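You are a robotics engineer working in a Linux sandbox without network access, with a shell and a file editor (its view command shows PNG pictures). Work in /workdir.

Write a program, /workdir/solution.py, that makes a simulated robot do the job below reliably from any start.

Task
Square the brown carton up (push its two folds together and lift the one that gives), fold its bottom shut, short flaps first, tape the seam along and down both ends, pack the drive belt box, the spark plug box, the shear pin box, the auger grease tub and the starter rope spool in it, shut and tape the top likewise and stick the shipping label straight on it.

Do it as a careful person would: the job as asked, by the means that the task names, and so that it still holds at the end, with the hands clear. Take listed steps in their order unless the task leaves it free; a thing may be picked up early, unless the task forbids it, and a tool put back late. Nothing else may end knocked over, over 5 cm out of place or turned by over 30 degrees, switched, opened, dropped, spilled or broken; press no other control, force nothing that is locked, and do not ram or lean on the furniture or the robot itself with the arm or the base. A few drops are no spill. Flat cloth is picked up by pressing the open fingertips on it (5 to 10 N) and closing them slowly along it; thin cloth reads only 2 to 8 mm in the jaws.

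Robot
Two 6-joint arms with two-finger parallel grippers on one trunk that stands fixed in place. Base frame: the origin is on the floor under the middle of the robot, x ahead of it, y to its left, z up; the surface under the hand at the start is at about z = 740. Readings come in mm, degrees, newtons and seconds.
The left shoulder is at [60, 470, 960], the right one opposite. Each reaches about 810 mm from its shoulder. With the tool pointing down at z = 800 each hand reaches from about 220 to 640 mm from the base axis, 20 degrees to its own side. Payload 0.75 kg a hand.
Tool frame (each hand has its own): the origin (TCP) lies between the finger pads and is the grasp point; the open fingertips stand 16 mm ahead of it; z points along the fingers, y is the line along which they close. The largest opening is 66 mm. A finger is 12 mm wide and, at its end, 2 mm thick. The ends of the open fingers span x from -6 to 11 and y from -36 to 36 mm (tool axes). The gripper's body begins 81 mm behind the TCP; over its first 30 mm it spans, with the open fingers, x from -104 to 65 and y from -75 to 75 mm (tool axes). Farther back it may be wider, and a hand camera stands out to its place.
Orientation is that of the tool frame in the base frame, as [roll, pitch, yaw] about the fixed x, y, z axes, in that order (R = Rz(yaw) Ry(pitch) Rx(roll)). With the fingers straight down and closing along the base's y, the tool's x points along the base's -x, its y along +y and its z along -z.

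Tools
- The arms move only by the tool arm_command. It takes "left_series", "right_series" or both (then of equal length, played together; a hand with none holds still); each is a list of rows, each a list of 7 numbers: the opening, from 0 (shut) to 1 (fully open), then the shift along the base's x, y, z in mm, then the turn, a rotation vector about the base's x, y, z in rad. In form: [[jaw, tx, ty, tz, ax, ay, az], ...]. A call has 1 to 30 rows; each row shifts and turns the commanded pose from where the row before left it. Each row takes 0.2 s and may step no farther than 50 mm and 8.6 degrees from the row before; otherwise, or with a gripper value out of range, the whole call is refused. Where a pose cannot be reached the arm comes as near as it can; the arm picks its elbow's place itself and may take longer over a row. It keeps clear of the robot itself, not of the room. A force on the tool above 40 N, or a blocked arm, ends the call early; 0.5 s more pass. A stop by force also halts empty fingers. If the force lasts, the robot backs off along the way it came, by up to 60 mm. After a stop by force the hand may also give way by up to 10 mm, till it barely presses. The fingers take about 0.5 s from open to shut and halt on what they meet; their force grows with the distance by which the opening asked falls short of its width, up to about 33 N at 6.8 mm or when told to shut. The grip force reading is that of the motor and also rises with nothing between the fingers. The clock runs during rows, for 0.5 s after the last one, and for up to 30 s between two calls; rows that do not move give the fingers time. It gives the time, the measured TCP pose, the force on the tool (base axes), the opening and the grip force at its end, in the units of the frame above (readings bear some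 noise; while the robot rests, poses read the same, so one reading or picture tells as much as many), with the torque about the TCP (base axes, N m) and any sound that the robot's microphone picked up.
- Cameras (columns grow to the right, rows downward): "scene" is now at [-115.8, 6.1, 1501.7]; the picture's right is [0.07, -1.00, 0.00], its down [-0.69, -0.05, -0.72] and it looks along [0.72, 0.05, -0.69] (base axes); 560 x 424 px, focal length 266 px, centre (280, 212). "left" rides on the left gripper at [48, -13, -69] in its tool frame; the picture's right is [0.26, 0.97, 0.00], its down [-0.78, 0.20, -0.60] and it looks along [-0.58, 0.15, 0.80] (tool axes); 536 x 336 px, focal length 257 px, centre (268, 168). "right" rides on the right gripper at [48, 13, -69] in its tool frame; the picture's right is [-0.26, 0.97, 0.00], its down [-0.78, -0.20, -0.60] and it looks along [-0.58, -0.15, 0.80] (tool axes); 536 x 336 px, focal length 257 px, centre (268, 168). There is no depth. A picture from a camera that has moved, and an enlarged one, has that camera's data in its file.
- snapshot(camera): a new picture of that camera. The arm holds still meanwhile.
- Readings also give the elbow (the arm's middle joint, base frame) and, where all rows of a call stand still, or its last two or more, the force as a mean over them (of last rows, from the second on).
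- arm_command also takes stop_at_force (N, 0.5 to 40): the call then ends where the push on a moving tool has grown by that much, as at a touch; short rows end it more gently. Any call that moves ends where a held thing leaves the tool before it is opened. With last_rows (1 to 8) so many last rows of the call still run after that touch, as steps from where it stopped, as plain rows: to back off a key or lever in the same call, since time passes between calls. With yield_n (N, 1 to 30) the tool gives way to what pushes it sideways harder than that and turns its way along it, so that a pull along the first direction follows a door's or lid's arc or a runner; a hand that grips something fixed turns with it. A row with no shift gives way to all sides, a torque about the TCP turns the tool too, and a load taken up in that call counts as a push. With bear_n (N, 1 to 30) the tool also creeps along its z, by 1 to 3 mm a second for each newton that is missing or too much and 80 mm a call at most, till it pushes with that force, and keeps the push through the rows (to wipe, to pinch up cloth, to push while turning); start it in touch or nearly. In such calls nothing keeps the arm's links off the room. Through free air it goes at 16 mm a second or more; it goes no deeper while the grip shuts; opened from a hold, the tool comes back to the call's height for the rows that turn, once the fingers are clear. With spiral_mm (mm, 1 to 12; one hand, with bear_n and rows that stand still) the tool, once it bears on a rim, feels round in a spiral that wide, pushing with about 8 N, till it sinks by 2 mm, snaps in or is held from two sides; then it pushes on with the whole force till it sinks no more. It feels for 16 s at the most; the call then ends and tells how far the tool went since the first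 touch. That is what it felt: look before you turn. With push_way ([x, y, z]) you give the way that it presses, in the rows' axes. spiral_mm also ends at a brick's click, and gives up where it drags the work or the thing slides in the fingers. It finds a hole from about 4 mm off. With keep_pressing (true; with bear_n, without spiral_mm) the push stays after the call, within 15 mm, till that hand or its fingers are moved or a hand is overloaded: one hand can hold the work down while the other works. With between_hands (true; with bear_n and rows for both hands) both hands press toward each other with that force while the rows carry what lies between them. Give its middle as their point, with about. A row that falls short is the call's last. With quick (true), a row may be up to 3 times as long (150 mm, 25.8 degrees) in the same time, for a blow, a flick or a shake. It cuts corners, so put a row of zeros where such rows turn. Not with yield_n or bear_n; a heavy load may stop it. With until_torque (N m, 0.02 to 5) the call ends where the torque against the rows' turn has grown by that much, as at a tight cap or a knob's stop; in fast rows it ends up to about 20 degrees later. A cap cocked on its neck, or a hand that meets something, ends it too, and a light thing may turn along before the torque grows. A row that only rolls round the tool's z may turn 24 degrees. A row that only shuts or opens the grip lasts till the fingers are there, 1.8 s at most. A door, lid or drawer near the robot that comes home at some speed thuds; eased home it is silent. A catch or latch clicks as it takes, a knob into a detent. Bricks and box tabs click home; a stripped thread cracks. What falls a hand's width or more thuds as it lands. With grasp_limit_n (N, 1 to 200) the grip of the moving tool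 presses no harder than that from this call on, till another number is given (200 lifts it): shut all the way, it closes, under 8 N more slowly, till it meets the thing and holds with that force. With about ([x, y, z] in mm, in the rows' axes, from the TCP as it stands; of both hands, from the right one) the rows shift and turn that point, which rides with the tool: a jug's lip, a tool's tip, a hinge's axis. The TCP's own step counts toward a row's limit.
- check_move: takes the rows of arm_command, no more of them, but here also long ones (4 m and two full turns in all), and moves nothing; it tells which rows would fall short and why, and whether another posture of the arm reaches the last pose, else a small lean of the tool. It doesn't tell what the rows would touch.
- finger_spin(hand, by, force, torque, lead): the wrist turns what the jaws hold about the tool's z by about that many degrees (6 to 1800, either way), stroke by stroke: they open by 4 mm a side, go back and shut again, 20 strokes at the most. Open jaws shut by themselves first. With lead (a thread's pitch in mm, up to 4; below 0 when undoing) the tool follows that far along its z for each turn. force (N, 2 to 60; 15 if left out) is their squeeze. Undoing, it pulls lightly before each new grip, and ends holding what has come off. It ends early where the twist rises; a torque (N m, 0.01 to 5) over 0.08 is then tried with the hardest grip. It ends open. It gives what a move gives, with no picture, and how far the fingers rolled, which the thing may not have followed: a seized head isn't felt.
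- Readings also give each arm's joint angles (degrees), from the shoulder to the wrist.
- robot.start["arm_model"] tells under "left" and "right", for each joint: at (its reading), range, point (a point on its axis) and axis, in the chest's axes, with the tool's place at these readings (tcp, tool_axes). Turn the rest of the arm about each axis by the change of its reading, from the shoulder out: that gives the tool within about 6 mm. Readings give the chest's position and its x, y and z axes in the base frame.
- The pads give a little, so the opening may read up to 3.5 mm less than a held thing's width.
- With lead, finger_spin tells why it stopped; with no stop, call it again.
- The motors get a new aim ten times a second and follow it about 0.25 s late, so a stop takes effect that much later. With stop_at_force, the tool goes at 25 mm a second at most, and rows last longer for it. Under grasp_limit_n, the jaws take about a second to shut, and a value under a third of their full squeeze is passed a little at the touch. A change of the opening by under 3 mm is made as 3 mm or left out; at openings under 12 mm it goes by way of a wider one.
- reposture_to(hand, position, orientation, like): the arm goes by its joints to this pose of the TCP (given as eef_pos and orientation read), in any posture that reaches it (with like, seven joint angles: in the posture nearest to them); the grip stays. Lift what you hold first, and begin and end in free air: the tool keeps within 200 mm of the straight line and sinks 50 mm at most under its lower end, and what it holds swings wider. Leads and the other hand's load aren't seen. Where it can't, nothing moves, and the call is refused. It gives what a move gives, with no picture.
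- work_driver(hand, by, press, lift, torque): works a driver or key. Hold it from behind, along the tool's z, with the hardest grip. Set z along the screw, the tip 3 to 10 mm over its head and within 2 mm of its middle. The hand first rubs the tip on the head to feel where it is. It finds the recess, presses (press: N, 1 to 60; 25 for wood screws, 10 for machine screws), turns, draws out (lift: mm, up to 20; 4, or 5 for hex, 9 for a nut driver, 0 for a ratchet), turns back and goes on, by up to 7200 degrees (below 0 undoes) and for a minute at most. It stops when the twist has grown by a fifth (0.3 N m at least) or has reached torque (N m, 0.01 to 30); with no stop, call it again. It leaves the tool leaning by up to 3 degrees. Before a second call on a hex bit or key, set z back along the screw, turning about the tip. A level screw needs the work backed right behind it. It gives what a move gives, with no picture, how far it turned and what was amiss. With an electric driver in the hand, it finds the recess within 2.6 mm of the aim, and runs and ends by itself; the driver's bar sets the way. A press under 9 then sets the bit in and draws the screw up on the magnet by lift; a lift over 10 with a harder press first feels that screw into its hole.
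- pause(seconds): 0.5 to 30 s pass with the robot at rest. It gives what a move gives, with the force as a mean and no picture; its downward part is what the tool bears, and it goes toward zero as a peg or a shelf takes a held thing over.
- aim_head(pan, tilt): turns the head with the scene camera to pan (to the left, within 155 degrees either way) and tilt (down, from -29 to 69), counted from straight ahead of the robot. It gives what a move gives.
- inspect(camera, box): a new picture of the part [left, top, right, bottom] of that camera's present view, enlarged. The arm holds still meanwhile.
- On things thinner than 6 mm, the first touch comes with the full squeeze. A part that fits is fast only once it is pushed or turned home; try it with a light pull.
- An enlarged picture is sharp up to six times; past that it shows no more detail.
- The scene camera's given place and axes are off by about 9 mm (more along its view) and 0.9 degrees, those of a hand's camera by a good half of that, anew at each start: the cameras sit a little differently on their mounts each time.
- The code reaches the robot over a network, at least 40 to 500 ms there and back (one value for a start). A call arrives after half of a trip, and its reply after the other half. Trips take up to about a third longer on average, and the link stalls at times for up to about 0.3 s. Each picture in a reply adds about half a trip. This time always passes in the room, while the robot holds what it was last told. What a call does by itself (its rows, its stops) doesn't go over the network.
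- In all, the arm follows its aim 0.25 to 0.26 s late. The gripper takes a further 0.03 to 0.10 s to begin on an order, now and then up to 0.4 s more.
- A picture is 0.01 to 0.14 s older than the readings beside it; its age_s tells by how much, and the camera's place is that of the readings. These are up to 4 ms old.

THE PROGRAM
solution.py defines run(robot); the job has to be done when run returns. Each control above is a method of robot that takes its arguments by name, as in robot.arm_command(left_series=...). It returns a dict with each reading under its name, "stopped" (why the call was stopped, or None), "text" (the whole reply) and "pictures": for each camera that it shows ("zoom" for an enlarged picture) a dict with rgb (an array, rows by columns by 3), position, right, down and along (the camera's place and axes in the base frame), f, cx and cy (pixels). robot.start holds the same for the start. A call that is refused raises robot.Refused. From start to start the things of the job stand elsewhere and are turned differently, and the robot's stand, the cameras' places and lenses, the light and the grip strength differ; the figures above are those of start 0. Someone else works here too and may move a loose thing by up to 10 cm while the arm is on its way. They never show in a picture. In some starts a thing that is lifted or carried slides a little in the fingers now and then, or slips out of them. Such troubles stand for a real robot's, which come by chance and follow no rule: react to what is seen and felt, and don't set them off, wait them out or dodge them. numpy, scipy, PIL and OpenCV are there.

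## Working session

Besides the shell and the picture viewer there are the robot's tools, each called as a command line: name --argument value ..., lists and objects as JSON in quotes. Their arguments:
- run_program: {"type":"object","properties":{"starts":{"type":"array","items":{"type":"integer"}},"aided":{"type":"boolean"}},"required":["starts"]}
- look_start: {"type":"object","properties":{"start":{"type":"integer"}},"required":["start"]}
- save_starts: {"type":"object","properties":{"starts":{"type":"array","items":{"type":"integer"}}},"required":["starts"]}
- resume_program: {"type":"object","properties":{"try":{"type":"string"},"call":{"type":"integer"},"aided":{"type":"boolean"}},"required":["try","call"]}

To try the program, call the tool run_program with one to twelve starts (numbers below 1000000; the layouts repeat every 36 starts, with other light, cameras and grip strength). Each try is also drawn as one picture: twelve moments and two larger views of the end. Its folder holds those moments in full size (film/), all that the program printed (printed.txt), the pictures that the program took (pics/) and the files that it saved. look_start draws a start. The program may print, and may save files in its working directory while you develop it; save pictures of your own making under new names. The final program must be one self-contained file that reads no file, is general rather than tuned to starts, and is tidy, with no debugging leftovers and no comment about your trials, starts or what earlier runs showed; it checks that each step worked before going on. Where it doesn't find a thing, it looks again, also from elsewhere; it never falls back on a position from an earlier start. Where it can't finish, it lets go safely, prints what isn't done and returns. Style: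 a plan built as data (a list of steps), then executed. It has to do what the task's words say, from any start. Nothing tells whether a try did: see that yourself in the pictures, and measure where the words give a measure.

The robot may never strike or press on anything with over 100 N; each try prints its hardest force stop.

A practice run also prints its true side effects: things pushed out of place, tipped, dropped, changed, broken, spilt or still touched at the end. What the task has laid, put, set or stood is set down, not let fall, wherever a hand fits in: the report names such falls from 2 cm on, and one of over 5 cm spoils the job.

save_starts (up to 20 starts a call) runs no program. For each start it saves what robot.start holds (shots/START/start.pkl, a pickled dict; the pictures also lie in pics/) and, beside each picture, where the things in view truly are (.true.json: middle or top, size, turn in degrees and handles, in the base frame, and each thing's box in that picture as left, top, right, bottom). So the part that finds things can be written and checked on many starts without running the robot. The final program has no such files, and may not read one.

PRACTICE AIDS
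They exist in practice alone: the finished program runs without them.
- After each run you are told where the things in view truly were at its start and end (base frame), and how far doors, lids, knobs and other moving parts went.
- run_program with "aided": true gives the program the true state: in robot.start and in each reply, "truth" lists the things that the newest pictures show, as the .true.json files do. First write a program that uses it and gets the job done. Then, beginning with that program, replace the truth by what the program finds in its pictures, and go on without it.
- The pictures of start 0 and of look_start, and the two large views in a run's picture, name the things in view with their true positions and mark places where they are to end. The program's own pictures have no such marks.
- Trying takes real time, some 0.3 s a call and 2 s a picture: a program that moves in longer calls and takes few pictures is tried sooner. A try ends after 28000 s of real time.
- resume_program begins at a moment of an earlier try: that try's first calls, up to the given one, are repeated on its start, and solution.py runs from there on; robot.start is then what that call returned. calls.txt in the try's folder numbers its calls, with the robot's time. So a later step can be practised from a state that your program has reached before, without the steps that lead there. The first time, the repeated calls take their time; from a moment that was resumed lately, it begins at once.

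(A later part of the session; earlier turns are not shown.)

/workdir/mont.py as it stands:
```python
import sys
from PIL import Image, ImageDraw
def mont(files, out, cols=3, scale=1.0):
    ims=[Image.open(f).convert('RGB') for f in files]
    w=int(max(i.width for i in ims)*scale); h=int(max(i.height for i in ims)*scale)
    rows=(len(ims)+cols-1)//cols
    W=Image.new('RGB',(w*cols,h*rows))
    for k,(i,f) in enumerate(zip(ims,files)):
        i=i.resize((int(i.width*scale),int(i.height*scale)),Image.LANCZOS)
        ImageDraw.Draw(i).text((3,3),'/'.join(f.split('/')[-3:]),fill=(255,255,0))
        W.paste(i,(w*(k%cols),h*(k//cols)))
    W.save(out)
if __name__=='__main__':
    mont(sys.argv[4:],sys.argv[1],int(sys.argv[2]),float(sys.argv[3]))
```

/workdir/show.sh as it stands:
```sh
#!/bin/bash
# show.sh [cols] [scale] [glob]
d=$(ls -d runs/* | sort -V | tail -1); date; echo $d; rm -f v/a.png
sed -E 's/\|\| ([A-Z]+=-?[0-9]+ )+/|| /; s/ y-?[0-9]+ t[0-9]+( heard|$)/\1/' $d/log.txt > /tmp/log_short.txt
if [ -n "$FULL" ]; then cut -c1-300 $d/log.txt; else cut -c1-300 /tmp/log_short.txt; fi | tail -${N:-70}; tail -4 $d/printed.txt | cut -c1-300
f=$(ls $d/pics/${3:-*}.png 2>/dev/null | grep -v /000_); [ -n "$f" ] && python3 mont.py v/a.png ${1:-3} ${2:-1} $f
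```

```bash
cd /workdir; cat src/kin.py src/rig.py src/dev.py
```

```text
import numpy as np
from scipy.spatial.transform import Rotation

# ---------------------------------------------------------------- geometry

X, Y, Z = np.eye(3)
HANDS = ('left', 'right')
TABLE = 740.0
TIP = 16.0


def vec(*v):
    return np.array(v, float)


def unit(v):
    v = np.asarray(v, float)
    return v / np.linalg.norm(v)


def turn(axis, degrees):
    return Rotation.from_rotvec(unit(axis) * np.radians(degrees)).as_matrix()


def rotvec(R):
    return Rotation.from_matrix(R).as_rotvec()


def from_rotvec(v):
    return Rotation.from_rotvec(v).as_matrix()


def heading(degrees):
    return vec(np.cos(np.radians(degrees)), np.sin(np.radians(degrees)), 0)


def azimuth(v):
    return float(np.degrees(np.arctan2(v[1], v[0])))


def wrap(a, period=360.0):
    return (a + period / 2) % period - period / 2


def axes(z, y):
    """Tool orientation with the fingers along z, closing (as nearly as can be) along y."""
    z = unit(z)
    y = unit(np.asarray(y, float) - z * (np.asarray(y, float) @ z))
    return np.column_stack([np.cross(y, z), y, z])


class Pose:
    """A rigid placement: position p (mm) and orientation R."""

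    def __init__(self, p, R=np.eye(3)):
        self.p, self.R = np.array(p, float), np.array(R, float)

    def __matmul__(self, other):
        if isinstance(other, Pose):
            return Pose(self.p + self.R @ other.p, self.R @ other.R)
        return self.p + np.asarray(other, float) @ self.R.T

    def inv(self):
        return Pose(-self.R.T @ self.p, self.R.T)

    def shifted(self, d):
        return Pose(self.p + d, self.R)

    def turned(self, axis, degrees, about):
        Q = turn(axis, degrees)
        return Pose(about + Q @ (self.p - about), Q @ self.R)

    def toward(self, other, t):
        return Pose(self.p + t * (other.p - self.p), from_rotvec(t * rotvec(other.R @ self.R.T)) @ self.R)

    def gap(self, other):
        return np.linalg.norm(other.p - self.p), np.degrees(np.linalg.norm(rotvec(other.R @ self.R.T)))


def tip_pose(point, R):
    """Tool pose that puts the middle of the fingertips at a point."""
    return Pose(np.asarray(point, float) - TIP * R[:, 2], R)


# ---------------------------------------------------------------- arm kinematics

SHOULDER = {'left': vec(60, 470, 960), 'right': vec(60, -470, 960)}
MIRROR = {'left': vec(-1, 1, 1, -1, 1, -1), 'right': np.ones(6)}
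UPPER, UPPER_LEAN, FORE, HAND = 305.85, 11.227, 300.0, 199.7
JOINT_LOW = vec(-175, -104, 2, -175, -105, -175)
JOINT_HIGH = vec(175, 70, 178, 175, 126, 175)
WRIST_TO_TOOL = np.array([[0, 0, 1.0], [0, 1, 0], [-1, 0, 0]])


def about_axis(i, degrees):
    c, s = np.cos(np.radians(degrees)), np.sin(np.radians(degrees))
    j, k = (i + 1) % 3, (i + 2) % 3
    R = np.eye(3)
    R[j, j], R[j, k], R[k, j], R[k, k] = c, -s, s, c
    return R


def forward(hand, joints):
    """Tool pose, elbow and wrist for six joint angles."""
    q = np.asarray(joints, float) * MIRROR[hand]
    waist = about_axis(2, q[0])
    elbow = SHOULDER[hand] + waist @ about_axis(1, q[1] + UPPER_LEAN) @ Z * UPPER
    fore = waist @ about_axis(1, q[1] + q[2] - 90)
    wrist = elbow + fore[:, 0] * FORE
    R = fore @ about_axis(0, q[3]) @ about_axis(1, q[4]) @ about_axis(0, q[5]) @ WRIST_TO_TOOL
    return Pose(wrist + HAND * R[:, 2], R), elbow, wrist


def postures(hand, pose):
    """The elbow-up joint solutions (wrist as it is, wrist flipped), limits not applied."""
    w = pose.p - HAND * pose.R[:, 2] - SHOULDER[hand]
    d = np.linalg.norm(w)
    if not 60 < d < UPPER + FORE:
        return []
    q0 = azimuth(w)
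    rise = np.degrees(np.arcsin(w[2] / d))
    q1 = 90 - rise - np.degrees(np.arccos((UPPER ** 2 + d * d - FORE ** 2) / (2 * UPPER * d))) - UPPER_LEAN
    q2 = 180 - np.degrees(np.arccos((UPPER ** 2 + FORE ** 2 - d * d) / (2 * UPPER * FORE))) + UPPER_LEAN
    M = (about_axis(2, q0) @ about_axis(1, q1 + q2 - 90)).T @ pose.R @ WRIST_TO_TOOL.T
    q4 = np.degrees(np.arccos(np.clip(M[0, 0], -1, 1)))
    q3 = np.degrees(np.arctan2(M[1, 0], -M[2, 0]))
    q5 = np.degrees(np.arctan2(M[0, 1], M[0, 2]))
    return [vec(q0, q1, q2, q3, q4, q5) * MIRROR[hand],
            vec(q0, q1, q2, wrap(q3 + 180), -q4, wrap(q5 + 180)) * MIRROR[hand]]


def slack(q):
    """Degrees left to the nearest joint limit, or to the outstretched elbow."""
    return float(min((q - JOINT_LOW).min(), (JOINT_HIGH - q).min(), q[2] - UPPER_LEAN - 8))


def follow(hand, q, poses):
    """Joint angles along a dense list of poses, continuing from q; None where a pose is out of reach."""
    out = []
    for pose in poses:
        options = [q + wrap(s - q) for s in postures(hand, pose)]
        if not options:
            return None
        q = min(options, key=lambda s: np.abs(s - q).sum())
        out.append(q)
    return np.array(out)


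def jacobian(hand, q):
    """TCP shift (mm) and turn (rad) for each degree of each joint, as columns."""
    here = forward(hand, q)[0]
    moved = [forward(hand, q + 0.01 * e)[0] for e in np.eye(6)]
    return np.array([np.r_[m.p - here.p, rotvec(m.R @ here.R.T)] / 0.01 for m in moved]).T


# ---------------------------------------------------------------- moving the arms

FRICTION = vec(0.17, 0.93, 0.38, 0.2, 0.22, 0.15)
COMPLIANCE = vec(0.3, 0.25, 0.22, 0.5, 0.3, 2.0)
OPENING = 66.0


class Stuck(Exception):
    """A step cannot be done or did not work."""


def give(hand, q, force):
    """Degrees by which each joint has to be told to go beyond its place for the tool to push with a force."""
    return COMPLIANCE * np.degrees(force @ jacobian(hand, q)[:3]) / 1000 if np.any(force) else np.zeros(6)


def subdivide(starts, paths, step, turn_step):
    """Poses for each hand, a row apart, that pass the hands' waypoints together."""
    dense = {h: [] for h in paths}
    here = dict(starts)
    for i in range(max(len(p) for p in paths.values())):
        goals = {h: p[min(i, len(p) - 1)] for h, p in paths.items()}
        gaps = [here[h].gap(goals[h]) for h in paths]
        n = max(1, int(np.ceil(max(max(d / step, a / turn_step) for d, a in gaps) - 1e-6)))
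        for h in paths:
            dense[h] += [here[h].toward(goals[h], (k + 1) / n) for k in range(n)]
        here = goals
    return dense


def ease(hand, q, poses):
    """Degrees to spare along poses, from joint limits and the straight wrist; negative if they cannot be followed."""
    dense = subdivide({hand: poses[0]}, {hand: poses}, 40, 10)[hand]
    path = follow(hand, q, dense)
    if path is None:
        return -180.0
    return min(min(slack(s), s[4] * np.sign(path[0][4]) - 8) for s in path)


class Rig:
    """The two arms. Goals are true poses; the joints' friction is made up for in the rows."""

    def __init__(self, robot):
        self.robot = robot
        self.reply = dict(robot.start)
        self.aim = {h: self.read(h) for h in HANDS}
        self.lag = {h: np.zeros(6) for h in HANDS}
        self.strain = {h: np.zeros(6) for h in HANDS}
        self.jaw = {h: 1.0 for h in HANDS}
        self.pressing = {h: False for h in HANDS}
        self.load = {h: 0.0 for h in HANDS}

    def call(self, name, **arguments):
        self.reply.update({'stopped': None, 'pictures': {}, **getattr(self.robot, name)(**arguments)})
        return self.reply

    def read(self, hand):
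        angles = self.reply[hand + '_orientation']
        return Pose(self.reply[hand + '_eef_pos'], Rotation.from_euler('xyz', angles, degrees=True).as_matrix())

    def joints(self, hand):
        return np.delete(self.reply[hand + '_joint angles'], 2)

    def force(self, hand):
        return vec(*self.reply[hand + '_contact_force'])

    def width(self, hand):
        return self.reply[hand + '_width']

    def to_reading(self, hand, pose, q):
        return pose

    def from_reading(self, hand, pose, q):
        return pose

    def pose(self, hand):
        return self.from_reading(hand, self.read(hand), self.joints(hand))

    def goal(self, hand):
        """Where the hand is told to be: beyond what it touches while it presses."""
        return self.from_reading(hand, self.aim[hand], self.joints(hand)) if self.pressing[hand] else self.pose(hand)

    def rows(self, hand, poses, push):
        """Rows through true poses that build up a push on the way; with each, the state that it leaves."""
        start = self.aim[hand] if self.pressing[hand] else self.read(hand)
        q = follow(hand, self.joints(hand), [start])
        q = self.joints(hand) if q is None else q[0]
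        lag, strain = self.lag[hand], self.strain[hand]
        before = forward(hand, q + strain + lag)[0]
        out = []
        for i, pose in enumerate(poses):
            aim = self.to_reading(hand, pose, q)
            path = follow(hand, q, [aim])
            if path is None or slack(path[0]) < -4:
                raise Stuck(f'the {hand} hand cannot reach {np.round(pose.p)}')
            was = q + strain
            q = path[0]
            strain = strain + (give(hand, q, push + self.load[hand] * Z) - strain) / max(1, min(3, len(poses)) - i)
            lag = np.clip(lag + 6 * (q + strain - was), -FRICTION, FRICTION)
            after = forward(hand, q + strain + lag)[0]
            shift, spin = after.p - before.p, rotvec(after.R @ before.R.T)
            share = min(1.0, 49.5 / max(np.linalg.norm(shift), 1e-9), 0.149 / max(np.linalg.norm(spin), 1e-9))
            before = before.toward(after, share)
            out.append(([float(v) for v in (self.jaw[hand], *(share * shift), *(share * spin))], aim, lag, strain))
        return out

    def move(self, paths, step=30.0, turn_step=6.5, push=None, jaws=None, rest=0, **options):
        """Moves the hands along straight lines through waypoints; push gives the force (N) of each hand that is in touch."""
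        paths = {h: p if isinstance(p, list) else [p] for h, p in paths.items()}
        push = push or {}
        for h, width in (jaws or {}).items():
            self.jaw[h] = float(np.clip(width / OPENING, 0, 1))
        for h in (*push, *(jaws or {})):
            paths.setdefault(h, [self.goal(h)])
        dense = subdivide({h: self.goal(h) for h in paths}, paths, step, turn_step)
        plans = {h: self.rows(h, dense[h] + dense[h][-1:] * rest, push.get(h, np.zeros(3))) for h in paths}
        count = len(next(iter(plans.values())))
        for i in range(0, count, 30):
            self.call('arm_command', **{h + '_series': [r[0] for r in plans[h][i:i + 30]] for h in paths}, **options)
            for h in paths:
                _, self.aim[h], self.lag[h], self.strain[h] = plans[h][min(i + 30, count) - 1]
                self.pressing[h] = h in push
            if self.reply['stopped']:
                for h in HANDS:
                    self.pressing[h], self.lag[h], self.strain[h] = False, np.zeros(6), np.zeros(6)
                break
        return self.reply['stopped']

    def shift(self, shifts, **options):
        return self.move({h: self.goal(h).shifted(d) for h, d in shifts.items()}, **options)

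    def settle(self, goals, within=2.5, tries=2):
        """Corrects free hands until they read within some millimetres of their goals."""
        for _ in range(tries):
            off = {h: g for h, g in goals.items() if self.pose(h).gap(g)[0] > within or self.pose(h).gap(g)[1] > 2}
            if not off:
                break
            self.move(off)

    def posture_for(self, hand, poses, either_way=True):
        """Picks the way round (the jaws are alike) and the wrist posture that suit a whole path; gives (poses, joints)."""
        now, best = self.joints(hand), None
        for way in (poses, [p.turned(p.R[:, 2], 180, p.p) for p in poses])[:1 + either_way]:
            for q in postures(hand, way[0]):
                spare = ease(hand, q, way)
                cost = -min(spare, 25) + 0.04 * np.abs(q - now)[3:].sum() + 8 * (q[4] < 0) + 1000 * (spare < 0)
                if best is None or cost < best[0]:
                    best = cost, way, q
        if best is None or best[0] > 500:
            raise Stuck(f'the {hand} hand has no posture for {np.round(poses[0].p)}')
        return best[1:]

    def fly(self, targets, jaws=None):
        """Takes free hands to (pose, joints) by their joints."""
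        paths = {}
        for h, (pose, q) in targets.items():
            now = self.joints(h)
            if q[4] * now[4] < 0 or min(abs(q[4]), abs(now[4])) < 8:
                aim = self.to_reading(h, pose, q)
                self.call('reposture_to', hand=h, position=[float(v) for v in aim.p],
                          orientation=[float(v) for v in Rotation.from_matrix(aim.R).as_euler('xyz', degrees=True)],
                          like=[float(v) for v in np.insert(q, 2, 0)])
                self.pressing[h], self.lag[h] = False, FRICTION * np.sign(q - now)
                paths[h] = [pose] * 12
            else:
                between = [now + (q - now) * (k + 1) / 12 for k in range(11)]
                paths[h] = [self.from_reading(h, forward(h, s)[0], s) for s in between] + [pose]
        for h in paths:
            paths[h] = paths[h] if paths[h][0] is not paths[h][-1] or len(paths) > 1 else paths[h][:1]
        return self.move(paths, step=38, turn_step=7.5, jaws=jaws)

import pickle, time
np.set_printoptions(precision=1, suppress=True, linewidth=200)
def log(*a):
    with open('log.txt', 'a') as f: print(*a, file=f)
def short(name):
    return ''.join(w[0] for w in name.split()[2:]).upper()
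def pproj(p, X):
    d = np.array(X, float) - p['position']; z = d @ p['along']
    return p['cx'] + p['f'] * (d @ p['right']) / z, p['cy'] + p['f'] * (d @ p['down']) / z
class Dev(Rig):
    def __init__(s, robot):
        super().__init__(robot); s.n = 0; s.T = {}; s.tag = 'start'; s.hist = []; s.shown = None
        s.jaw = {h: min(1.0, s.width(h) / 66) if s.reply[h + '_finger_force'] < 3 else 0.0 for h in HANDS}
        s.states = {}; s.keep = {}
        if 'STATES' in globals() and 'MOCK' not in globals():
            import base64, zlib
            S = pickle.loads(zlib.decompress(base64.b64decode(STATES)))
            s.states = {t: v for t, v in S.items() if t <= s.reply['clock'] + 0.05}
            if s.states:
                t = max(s.states); log('state of', t); v = pickle.loads(s.states[t])
                s.aim = {h: Pose(*a) for h, a in v.pop('aim').items()}; s.__dict__.update(v)
        s.note()
    def call(s, name, **kw):
        r = super().call(name, **kw); s.n += 1
        for t in r.get('truth', []): s.T[t['name']] = t
        s.hist.append((s.n, name, s.tag, {k: v for k, v in r.items() if k != 'pictures'}))
        if 'short' in r['text']: log('   TEXT', [l for l in r['text'].split('\n') if 'short' in l][0][:200])
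        return r
    def move(s, paths, **kw):
        r = super().move(paths, **kw)
        s.hist[-1][3]['cmd'] = {h: (follow(h, s.joints(h), [s.aim[h]])[0], s.lag[h], s.strain[h]) for h in HANDS if s.pressing[h]}
        s.note(list(paths) + [h for h in HANDS if h not in paths and (h in (kw.get('jaws') or {}) or h in (kw.get('push') or {}))]); return r
    def note(s, hs=()):
        for t in s.reply.get('truth', []): s.T[t['name']] = t
        pickle.dump(s.hist, open('hist.pkl', 'wb'))
        s.states[s.reply['clock']] = pickle.dumps(dict(aim={h: (a.p, a.R) for h, a in s.aim.items()}, **{k: getattr(s, k) for k in ('lag', 'strain', 'jaw', 'pressing', 'load', 'T', 'keep')}))
        pickle.dump(s.states, open('states.pkl', 'wb'))
        o = f"#{s.n} t{s.reply['clock']:.0f} {s.tag}"
        for h in hs:
            m = s.read(h); c = s.aim[h]; I = lambda v: ' '.join('%d' % round(x) for x in v)
            o += f" |{h[0]} {I(m.p)} e {I(m.p - c.p)} F {I(s.force(h))} w{s.width(h):.0f}"
        if s.reply.get('stopped'): o += ' STOP ' + str(s.reply['stopped'])[:90]
        tr = s.reply.get('truth', [])
        w = ' '.join(f"{short(t['name'])}={t['now']:.0f}" for t in sorted(tr, key=lambda t: t['name']) if 'now' in t and 'carton' in t['name'] and abs(t['now']) > 2.2 and short(t['name']) != 'BW')
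        for t in tr:
            if t['name'] in ('brown carton', 'red tape gun'): w += f" {t['name'].split()[-1][:3]} {' '.join('%d' % v for v in t['centre'])} y{t['yaw']:.0f} t{t['tilt']}"
        if w != s.shown: o += ' || ' + w
        s.shown = w
        for l in s.reply['text'].split('\n'):
            if 'sound' in l.lower() or 'heard' in l.lower(): o += ' ' + l
        log(o)
    def wait(s, t):
        s.call('pause', seconds=t); s.note()
    def zoom(s, X, w, cam='scene'):
        if cam == 'scene':
            if not hasattr(s, 'sc'): s.sc = s.robot.start.get('pictures', {}).get('scene') or s.call('snapshot', camera=cam)['pictures'][cam]
            p = s.sc
        else: p = s.call('snapshot', camera=cam)['pictures'][cam]
        u, v = pproj(p, X); H, W = p['rgb'].shape[:2]
        u = np.clip(u, w, W - w); v = np.clip(v, w * H / W, H - w * H / W)
        s.call('inspect', camera=cam, box=[int(u - w), int(v - w * H / W), int(u + w), int(v + w * H / W)])
    def snap(s, cam):
        s.call('snapshot', camera=cam)
    def start(s, jaws=None, either_way=True, **paths):
        """choose postures for whole paths, fly to their first poses, give the paths"""
        plan = {h: s.posture_for(h, p, either_way) for h, p in paths.items()}
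        log('   posture', {h: (q.round().astype(int).tolist(), round(ease(h, q, p))) for h, (p, q) in plan.items()})
        s.fly({h: (p[0], q) for h, (p, q) in plan.items()}, jaws)
        s.settle({h: p[0] for h, (p, q) in plan.items()}, tries=1)
        return {h: p for h, (p, q) in plan.items()}
    def carton(s, flat=False):
        """frame: x = bottom to top, y = to the left wall, z = front to back; origin on the front wall's outer face"""
        V = {t['name'][13:]: t for t in s.reply['truth'] if t['name'].startswith('brown carton')}
        n = next(-vec(*V[k]['axis']) for k in ('left wall', 'back wall', 'right wall') if k in V)
        if flat: n[2] = 0
        k, sg = next((k, sg) for k, sg in (('front bottom flap', 1), ('front top flap', -1), ('back bottom flap', -1), ('back top flap', 1)) if k in V)
        u = sg * vec(*V[k]['axis']); n = unit(n); u = unit(u - n * (u @ n)); R = np.column_stack([n, u, np.cross(n, u)])
        if '' in V: return Pose(vec(*V['']['centre']) - 1.6 * R[:, 2], R)
        return Pose(vec(*V['inside']['top']) - R @ vec(-45, 0, 77.6), R)
    def angle(s):
        V = {t['name'][13:]: t for t in s.reply['truth'] if t['name'].startswith('brown carton')}
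        return V['left wall']['now'] if 'left wall' in V else V['right wall']['now'] if 'right wall' in V else 180 - V['back wall']['now']
def finger_pose(point, R, side, width=66):
    return Pose(np.asarray(point, float) - TIP * R[:, 2] - side * (width / 2 + 1) * R[:, 1], R)
def cosd(a): return np.cos(np.radians(a))
def sind(a): return np.sin(np.radians(a))
CAMS = {'left': Pose([48, -13, -69], np.column_stack([unit([0.26, 0.97, 0]), unit([-0.78, 0.20, -0.60]), unit([-0.58, 0.15, 0.80])])),
        'right': Pose([48, 13, -69], np.column_stack([unit([-0.26, 0.97, 0]), unit([-0.78, -0.20, -0.60]), unit([-0.58, -0.15, 0.80])]))}
def view_poses(hand, target, normal, ok=lambda P: True, n=6000, dist=(150, 260), floor=850):
    rng = np.random.default_rng(0); out = []
    c = CAMS[hand]; ray = unit(c.R @ vec(0, -0.35, 1))
    for _ in range(n):
        d = unit(normal + 0.7 * rng.normal(size=3)); r = rng.uniform(*dist)
        if d @ normal < 0.35: continue
        R = Rotation.align_vectors([-d], [ray])[0].as_matrix(); R = turn(d, rng.uniform(0, 360)) @ R
        P = Pose(target + r * d - R @ c.p, R)
        pts = P @ np.array([[0, 33, 16], [0, -33, 16], [-104, 75, -95], [-104, -75, -95], [65, 75, -95], [65, -75, -95], [0, 0, -200]], float)
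        if pts[:, 2].min() < floor or not ok(pts): continue
        s = max([min(slack(q), abs(q[4]) - 10) for q in postures(hand, P)], default=-1)
        if s > 6: out.append((d @ normal, P))
    return [P for _, P in sorted(out, key=lambda t: -t[0])]
```

resume_program --try "066_start22" --call 203 --aided true

```text
start 22: the program ran to its end; ended at 357 s after 16 calls; force stops 0; side effects: spares label is still touched; picture: runs/072_start22/film.png
truly, at the start (base frame, mm): drive belt box middle [562.0, 139.0, 753.0], turned -174.0 degrees; brown carton inside top [325.0, 70.0, 818.0], turned -90.0 degrees; spark plug box middle [374.0, 417.0, 752.0], turned 113.0 degrees; shear pin box middle [587.0, 270.0, 754.0], turned -155.0 degrees; auger grease tub middle [540.0, 34.0, 758.0], turned -16.0 degrees; starter rope spool middle [289.0, 379.0, 755.0], turned -103.0 degrees; shipping label middle [515.0, -275.0, 815.0], turned -90.0 degrees; brown carton back bottom flap middle [281.0, -80.0, 751.0], turned to 0.0 degrees (shut 90.0, open 0.0); brown carton back wall middle [370.0, -80.0, 751.0], turned to 178.0 degrees (shut 90.0, open 0.0); brown carton front bottom flap middle [281.0, 70.0, 742.0], turned to 0.0 degrees (shut 90.0, open 0.0); brown carton left bottom flap middle [285.0, 105.0, 748.0], turned to 0.0 degrees (shut 90.0, open 0.0); brown carton back top flap middle [459.0, -80.0, 751.0], turned to 0.0 degrees (shut 90.0, open 0.0); brown carton left wall middle [370.0, 105.0, 748.0], turned to 2.0 degrees (shut 90.0, open 0.0); brown carton front top flap middle [459.0, 70.0, 742.0], turned to 0.0 degrees (shut 90.0, open 0.0); brown carton left top flap middle [455.0, 105.0, 748.0], turned to 0.0 degrees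 (shut 90.0, open 0.0); label feeder middle [541.0, -275.0, 777.0], turned -90.0 degrees
truly, at the end (base frame, mm): brown carton middle [393.0, 65.0, 866.0], turned 156.0 degrees; drive belt box middle [562.0, 139.0, 753.0], turned -174.0 degrees; brown carton inside top [362.0, -6.0, 911.0], turned 156.0 degrees; spark plug box middle [374.0, 417.0, 752.0], turned 113.0 degrees; shear pin box middle [587.0, 270.0, 754.0], turned -155.0 degrees; starter rope spool middle [289.0, 379.0, 755.0], turned -103.0 degrees; shipping label middle [491.0, -277.0, 876.0], turned -91.0 degrees; label feeder middle [541.0, -275.0, 777.0], turned -90.0 degrees; red tape gun middle [370.0, -407.0, 769.0], turned 19.0 degrees; brown carton front bottom flap middle [377.0, 30.0, 917.0], turned to 90.2 degrees (shut 90.0, open 0.0); brown carton right bottom flap middle [294.0, 24.0, 913.0], turned to 89.9 degrees (shut 90.0, open 0.0); brown carton right wall middle [259.0, 39.0, 866.0], turned to 89.4 degrees (shut 90.0, open 0.0); brown carton left wall middle [464.0, -50.0, 866.0], turned to 89.4 degrees (shut 90.0, open 0.0); brown carton back wall middle [330.0, -75.0, 866.0], turned to 90.6 degrees (shut 90.0, open 0.0); brown carton left bottom flap middle [429.0, -35.0, 913.0], turned to 89.9 degrees (shut 90.0, open 0.0); brown carton back bottom flap middle [345.0, -41.0, 917.0], turned to 89.6 degrees (shut 90.0, open 0.0)
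truly, parts that move: brown carton back bottom flap turns from 90 (shut) to 0 (open) degrees: 0 at the start, 0 to 89.6 on the way, 89.6 at the end; brown carton back wall turns from 90 (shut) to 0 (open) degrees: 178 at the start, 90.6 to 178 on the way, 90.6 at the end; brown carton front bottom flap turns from 90 (shut) to 0 (open) degrees: 0 at the start, 0 to 90.2 on the way, 90.2 at the end; brown carton left bottom flap turns from 90 (shut) to 0 (open) degrees: 0 at the start, 0 to 89.9 on the way, 89.9 at the end; brown carton back top flap turns from 90 (shut) to 0 (open) degrees: 0 at the start, 0 to 0.1 on the way, 0.1 at the end; brown carton left wall turns from 90 (shut) to 0 (open) degrees: 2 at the start, 2 to 89.4 on the way, 89.4 at the end; brown carton front top flap turns from 90 (shut) to 0 (open) degrees: 0 at the start, 0 to 0 on the way, 0 at the end; brown carton left top flap turns from 90 (shut) to 0 (open) degrees: 0 at the start, 0 to 0 on the way, -0 at the end
```

```bash
cd /workdir; ./show.sh 3 1
```

```text
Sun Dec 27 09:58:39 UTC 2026
runs/072_start22
state of 337.9
#0 t338 start || car 393 65 866
#1 t339 start
{'name': 'shipping label', 'centre': [515.0, -275.0, 815.0], 'size': [76.0, 114.0, 0.0], 'yaw': -90.0, 'tilt': 0, 'foot_top_z': [814.0, 816.0]}
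   posture {'right': ([50, 17, 142, -121, 58, 71], 36)}
#3 t347 label above |r 410 -275 887 e 0 0 6 F 2 2 -3 w24 || car 393 65 866 y156 t90 gun 370 -407 769
#4 t348 label above |r 409 -275 880 e -1 0 0 F 1 1 2 w24 || car 393 65 866 y156 t90 gun 370 -407 769
#5 t350 label before |r 420 -277 823 e 0 -2 -1 F -2 -1 3 w24
#7 t352 label in |r 456 -275 819 e -1 0 -1 F -3 -1 3 w24 || car 393 65 866 y156 t90 gun 370 -407 769
#9 t353 pinch |r 459 -274 822 e 2 1 3 F -11 -4 10 w0 || car 393 65 866 y156 t90 gun 370 -407 769
{'name': 'shipping label', 'centre': [516.0, -275.0, 821.0], 'size': [76.0, 114.0, 0.0], 'yaw': -90.0, 'tilt': 0, 'foot_top_z': [815.0, 827.0]}
#11 t355 peel |r 453 -275 833 e -2 0 -2 F 2 2 -5 w0
{'name': 'shipping label', 'centre': [510.0, -277.0, 827.0], 'size': [76.0, 114.0, 0.0], 'yaw': -90.0, 'tilt': 11, 'foot_top_z': [815.0, 838.0]}
#14 t357 peel |r 441 -275 900 e 1 0 0 F 3 2 -4 w0 || car 393 65 866 y156 t90 gun 370 -407 769
{'name': 'shipping label', 'centre': [491.0, -277.0, 876.0], 'size': [76.0, 114.0, 0.0], 'yaw': -91.0, 'tilt': 34, 'foot_top_z': [847.0, 905.0]}
```

View /workdir/v/a.png

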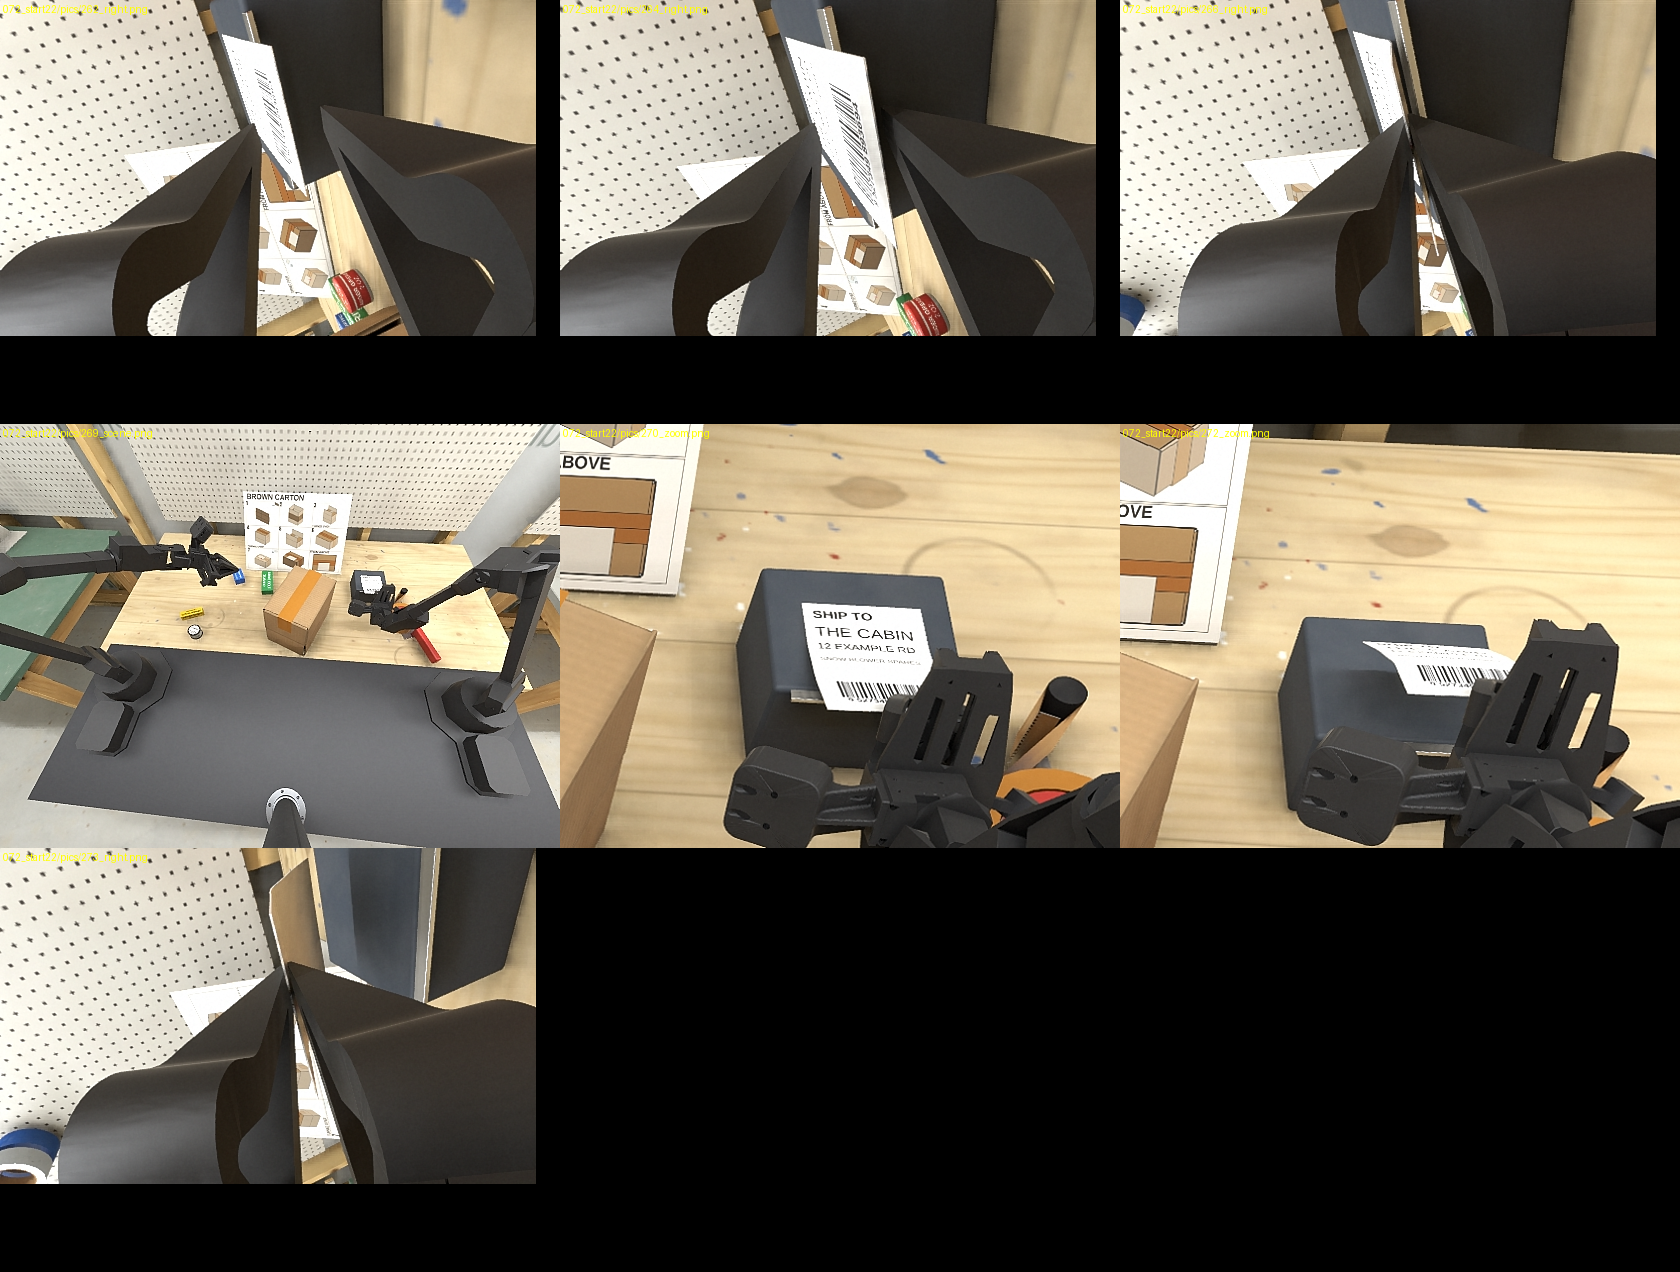

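```bash
cd /workdir; for e in e10 e11 e14 e15; do echo "#### $e"; cat src/$e.py; done
```

```text
#### e10
def square(b):
    C = b.carton(True); n, u = C.R[:, 0], C.R[:, 1]
    P = lambda f, s, z: C @ vec(f, s, z)
    RL = lambda a: axes(-u * sind(a) - Z * cosd(a), u)
    RR = lambda a: axes(u * sind(a) - Z * cosd(a), u)
    hook = lambda p, a, w=66: Pose(p - RR(a) @ vec(0, -w / 2, TIP), RR(a))
    b.tag = 'above'
    b.start(jaws={'left': 0, 'right': 66}, either_way=False, left=[tip_pose(P(0, 126, 40), RL(25))], right=[hook(P(0, -276, 40), 20)])
    b.tag = 'down'
    b.move({'left': tip_pose(P(0, 126, 0), RL(25)), 'right': hook(P(0, -276, 0), 20)}, step=12)
    b.move({}, push={'left': -4 * Z, 'right': -4 * Z}, rest=2)
    b.move({'right': b.pose('right').shifted(7.5 * Z)}, rest=2)
    b.tag = 'in'
    b.move({'left': b.pose('left').shifted(-14 * u), 'right': b.pose('right').shifted(16 * u)}, step=6, push={'left': -3 * Z - 8 * u, 'right': 8 * u})
    A = b.pose('left') @ vec(0, 0, TIP); D = b.pose('right') @ vec(0, -33, TIP)
    slide = lambda t: -0.7 * 150 * (1 - cosd(min(t, 86))) * u
    at = lambda t: D + 150 * (u * (1 - cosd(t)) + Z * (sind(t) - sind(2))) + slide(t)
    def toward(t):
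        return unit(u * (220 + 150 * cosd(t)) - Z * 150 * sind(t))
    lean = lambda t: np.interp(t, [20, 90], [20, 25])
    b.tag = 'lift'
    for t, F in ((6, 12), (12, 12), (22, 10), (35, 7), (50, 5), (68, 5), (86, 5)):
        b.tag = f't{t}'
        b.move({'left': tip_pose(A + slide(t) + Z * (t > 20) * 2, RL(np.interp(t, [30, 75], [25, 36]))), 'right': hook(at(t), lean(t))}, step=8,
               push={'left': -F * (toward(t) @ u) * u, 'right': F * toward(t)})
    b.zoom(P(0, -100, 60), 100)
    b.tag = 'bear'
    b.move({}, push={'right': 4 * u - 14 * Z}, rest=2)
    b.tag = 'left out'
    b.move({'left': b.pose('left').shifted(70 * u + 30 * Z)})
    b.move({'left': b.pose('left').shifted(90 * u + 120 * Z)})
    for t in (95, 105, 120, 135):
        b.tag = f't{t}'
        b.move({'right': hook(at(t), 25)}, step=8, push={'right': 4 * u * (t < 110) - 14 * Z})
    b.zoom(P(0, -100, 60), 100)
    b.tag = 'back'
    b.move({'right': [hook(at(t), 25) for t in (120, 105, 90, 75)]}, step=12, push={'right': 0 * Z})
    b.move({'right': b.pose('right').shifted(-20 * u + 50 * Z)})
    b.zoom(P(0, -100, 60), 100)
def run(robot):
    b = Dev(robot); b.wait(0.5)
    square(b)
#### e11
def centre(b):
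    C = b.carton(); t = b.angle()
    return Pose(C @ vec(0, -75 * cosd(t), 3.2 + 75 * sind(t)), C.R)
WORK = vec(350, -30, 0); SEAM = 145
def tumble(b):
    C = centre(b); n, u = C.R[:, 0], C.R[:, 1]
    if 'MOCK' in globals(): C = Pose(vec(377, -44, 818), C.R)
    t = 82
    H = C @ vec(-50.5, -75 * cosd(t), 75 * sind(t) + 1.6)
    d = n * cosd(35) + u * sind(35)
    G = tip_pose(H - 56 * n, axes(d, Z))
    hold = C.inv() @ G
    bent = G.turned(u, 10, H); bent = bent.turned(u, 10, bent.p)
    near = bent.shifted(-18 * Z * 0); far = near.shifted(-45 * near.R[:, 2])
    up = Pose(WORK + (740 + 126.5) * Z, turn(Z, SEAM + 90) @ turn(Y, 90))
    def mid(tilt, yaw, z, k):
        return Pose(vec(*(C.p + k * (up.p - C.p))[:2], 740 + z), turn(Z, yaw * wrap(SEAM + 90 - azimuth(n))) @ turn(u, tilt) @ C.R)
    keys = [mid(20, 0, 125, 0), mid(45, 0.1, 170, 0), mid(70, 0.45, 185, 0.4), mid(90, 1, 170, 1), up]
    b.tag = 'above'
    P = b.start(jaws={'right': 56}, right=[far.shifted(40 * Z), far, near] + [k @ hold for k in keys])['right']
    b.tag = 'in'
    b.move({'right': P[1]}); b.settle({'right': P[1]})
    b.move({'right': P[2]}, step=15)
    b.tag = 'pinch'
    b.move({}, jaws={'right': 0}, rest=3)
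    b.tag = 'carry'
    b.move({'right': P[3:7]}, step=20)
    b.move({'right': P[7]}, step=10, push={'right': -3 * Z})
    b.tag = 'out'
    b.move({}, jaws={'right': 40}, rest=3)
    b.move({'right': P[7].shifted(-50 * P[7].R[:, 2])})
def rim(b):
    """x along the seam toward near-left, z up, origin in the middle of the rim"""
    if 'MOCK' in globals(): return Pose(WORK + 917 * Z, turn(Z, SEAM))
    V = {t['name'][13:]: t for t in b.reply['truth'] if t['name'].startswith('brown carton')}
    V = {**{k[13:]: t for k, t in b.T.items() if k.startswith('brown carton')}, **V}
    C = centre(b)
    az = SEAM + wrap(azimuth(C.R[:, 1]) - SEAM, 180)
    return Pose(C.p + 50.5 * Z, turn(Z, az))
def flap_pose(W, out, half, drop, a, r, lean, along=0, side=0, close=None):
    """fingertip on the outer face of a flap whose wall faces `out`, bent in by a"""
    o = W.R @ out; t = np.cross(Z, o)
    H = W.p + o * half - drop * Z + along * t
    p = H + r * (Z * cosd(a) - o * sind(a)) + 3 * (o * cosd(a) + Z * sind(a))
    return tip_pose(p, turn(o, side) @ axes(-o * sind(lean) - Z * cosd(lean), o if close is None else close))
def shorts(b):
    W = rim(b); log('rim', W.p, azimuth(W.R[:, 0]))
    out = {'left': X, 'right': -X}
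    keys = [(-22, 95, 15), (-22, 64, 15), (0, 60, 15), (30, 58, 15), (60, 58, 15), (90, 52, 15), (100, 45, 15), (60, 55, 22), (15, 105, 22)]
    b.tag = 'short above'
    P = b.start(jaws={'left': 0, 'right': 0}, **{h: [flap_pose(W, out[h], 111.6, 4, *k, side=(h == 'right') * np.interp(k[0], [30, 90], [20, 5])) for k in keys] for h in HANDS})
    for i in range(1, len(keys)):
        b.tag = f'short {keys[i]}'
        b.move({h: P[h][i] for h in HANDS}, step=12)
        if i in (6, 8): b.zoom(W.p, 110)
def longs(b):
    W = rim(b); log('rim', W.p, azimuth(W.R[:, 0]))
    out = {'left': -Y, 'right': Y}
    keys = [(-25, 95, 45), (-15, 60, 45), (0, 58, 45), (15, 58, 45), (30, 58, 45), (45, 55, 45), (60, 52, 45), (75, 50, 42), (88, 50, 42)]
    b.tag = 'long above'
    b.move({h: b.pose(h).shifted(60 * Z + 50 * Y * (1 if h == 'left' else -1)) for h in HANDS})
    P = b.start(jaws={'left': 0, 'right': 0}, **{h: [flap_pose(W, out[h], 76.6, 0, *k, side=-20 if h == 'left' else 20) for k in keys] for h in HANDS})
    for i in range(1, len(keys)):
        b.tag = f'long {keys[i]}'
        if b.move({h: P[h][i] for h in HANDS}, step=12): break
        if i in (4, 6, 8): b.zoom(W.p, 110)
def run(robot):
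    b = Dev(robot); b.wait(0.5)
    tumble(b); shorts(b); longs(b)
#### e14
def face_pose(W, out, half, drop, a, r, lean, along=0, side=0, face=1):
    """closed fingertips, closing along the hinge, camera inward, on the outer (1) or inner (-1) face of a flap"""
    o = W.R @ out; t = np.cross(Z, o)
    H = W.p + o * half - drop * Z + along * t
    p = H + r * (Z * cosd(a) - o * sind(a)) + face * 6 * (o * cosd(a) + Z * sind(a))
    return tip_pose(p, turn(o, side) @ axes(-o * sind(lean) - Z * cosd(lean), t))
def spread(b):
    W = rim(b); log('rim', W.p, azimuth(W.R[:, 0]))
    out = {'left': -Y, 'right': Y}
    keys = [(10, 105, 25), (16, 62, 25), (-10, 60, 25), (-40, 60, 25), (-65, 60, 25), (-90, 58, 25), (-60, 60, 25), (-30, 110, 25)]
    b.tag = 'spread above'
    b.move({h: b.pose(h).shifted(40 * Z + 60 * Y * (1 if h == 'left' else -1)) for h in HANDS})
    P = b.start(jaws={'left': 0, 'right': 0}, either_way=False, **{h: [face_pose(W, out[h], 76.6, 0, *k, side=-15 if h == 'left' else 10, face=-1) for k in keys] for h in HANDS})
    for i in range(1, len(keys)):
        b.tag = f'spread {keys[i]}'
        if b.move({h: P[h][i] for h in HANDS}, step=12): break
        if i in (5, 7): b.zoom(W.p, 110)
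def overbend(b):
    W = rim(b); log('rim', W.p, azimuth(W.R[:, 0]))
    out = {'left': X, 'right': -X}
    keys = [(-35, 125, 15), (10, 95, 15), (40, 58, 15), (70, 55, 15), (100, 55, 15), (120, 55, 8), (135, 55, 3), (150, 55, 0), (162, 55, -3), (130, 50, 5), (90, 45, 15), (20, 90, 15)]
    b.tag = 'short above'
    b.move({h: b.pose(h).shifted(90 * Y * (1 if h == 'left' else -1)) for h in HANDS})
    P = b.start(jaws={'left': 0, 'right': 0}, either_way=False, **{h: [face_pose(W, out[h], 111.6, 4, *k, side=(h == 'right') * 12) for k in keys] for h in HANDS})
    for i in range(1, len(keys)):
        b.tag = f'short {keys[i]}'
        b.move({h: P[h][i] for h in HANDS}, step=12)
        if i in (8, 11): b.zoom(W.p, 110)
def run(robot):
    b = Dev(robot); b.wait(0.5)
    spread(b); overbend(b)
#### e15
def longs2(b):
    W = rim(b); log('rim', W.p, azimuth(W.R[:, 0]))
    out = {'left': -Y, 'right': Y}
    keys = [(-45, 100, 45), (-35, 58, 45), (0, 55, 45), (15, 55, 45), (30, 55, 45), (45, 52, 45), (60, 50, 45), (75, 48, 42), (88, 48, 42), (40, 60, 45), (0, 110, 45)]
    b.tag = 'long above'
    b.move({h: b.pose(h).shifted(30 * Z + 80 * Y * (1 if h == 'left' else -1)) for h in HANDS})
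    P = b.start(jaws={'left': 0, 'right': 0}, **{h: [flap_pose(W, out[h], 76.6, 0, *k, side=-20 if h == 'left' else 20) for k in keys] for h in HANDS})
    for i in range(1, len(keys)):
        b.tag = f'long {keys[i]}'
        if b.move({h: P[h][i] for h in HANDS}, step=12): break
        if i in (8, 10): b.zoom(W.p, 110)
def press(b):
    W = rim(b); log('rim', W.p, azimuth(W.R[:, 0]))
    m = W.R[:, 0]; R = axes(-m * sind(30) - Z * cosd(30), W.R[:, 1])
    b.tag = 'press above'
    b.move({'right': b.pose('right').shifted(-170 * Y + 30 * Z)})
    P = b.start(jaws={'left': 66}, left=[tip_pose(W @ vec(35, 0, z), R) for z in (80, 3)])['left']
    b.tag = 'press'
    b.move({'left': P[1]}, step=10, push={'left': -12 * Z}, rest=2)
    b.zoom(W.p, 110); b.snap('left')
def run(robot):
    b = Dev(robot); b.wait(0.5)
    longs2(b); press(b)
    g = b.T.get('red tape gun'); log(g)
    if g: b.zoom(g['centre'], 60)
```

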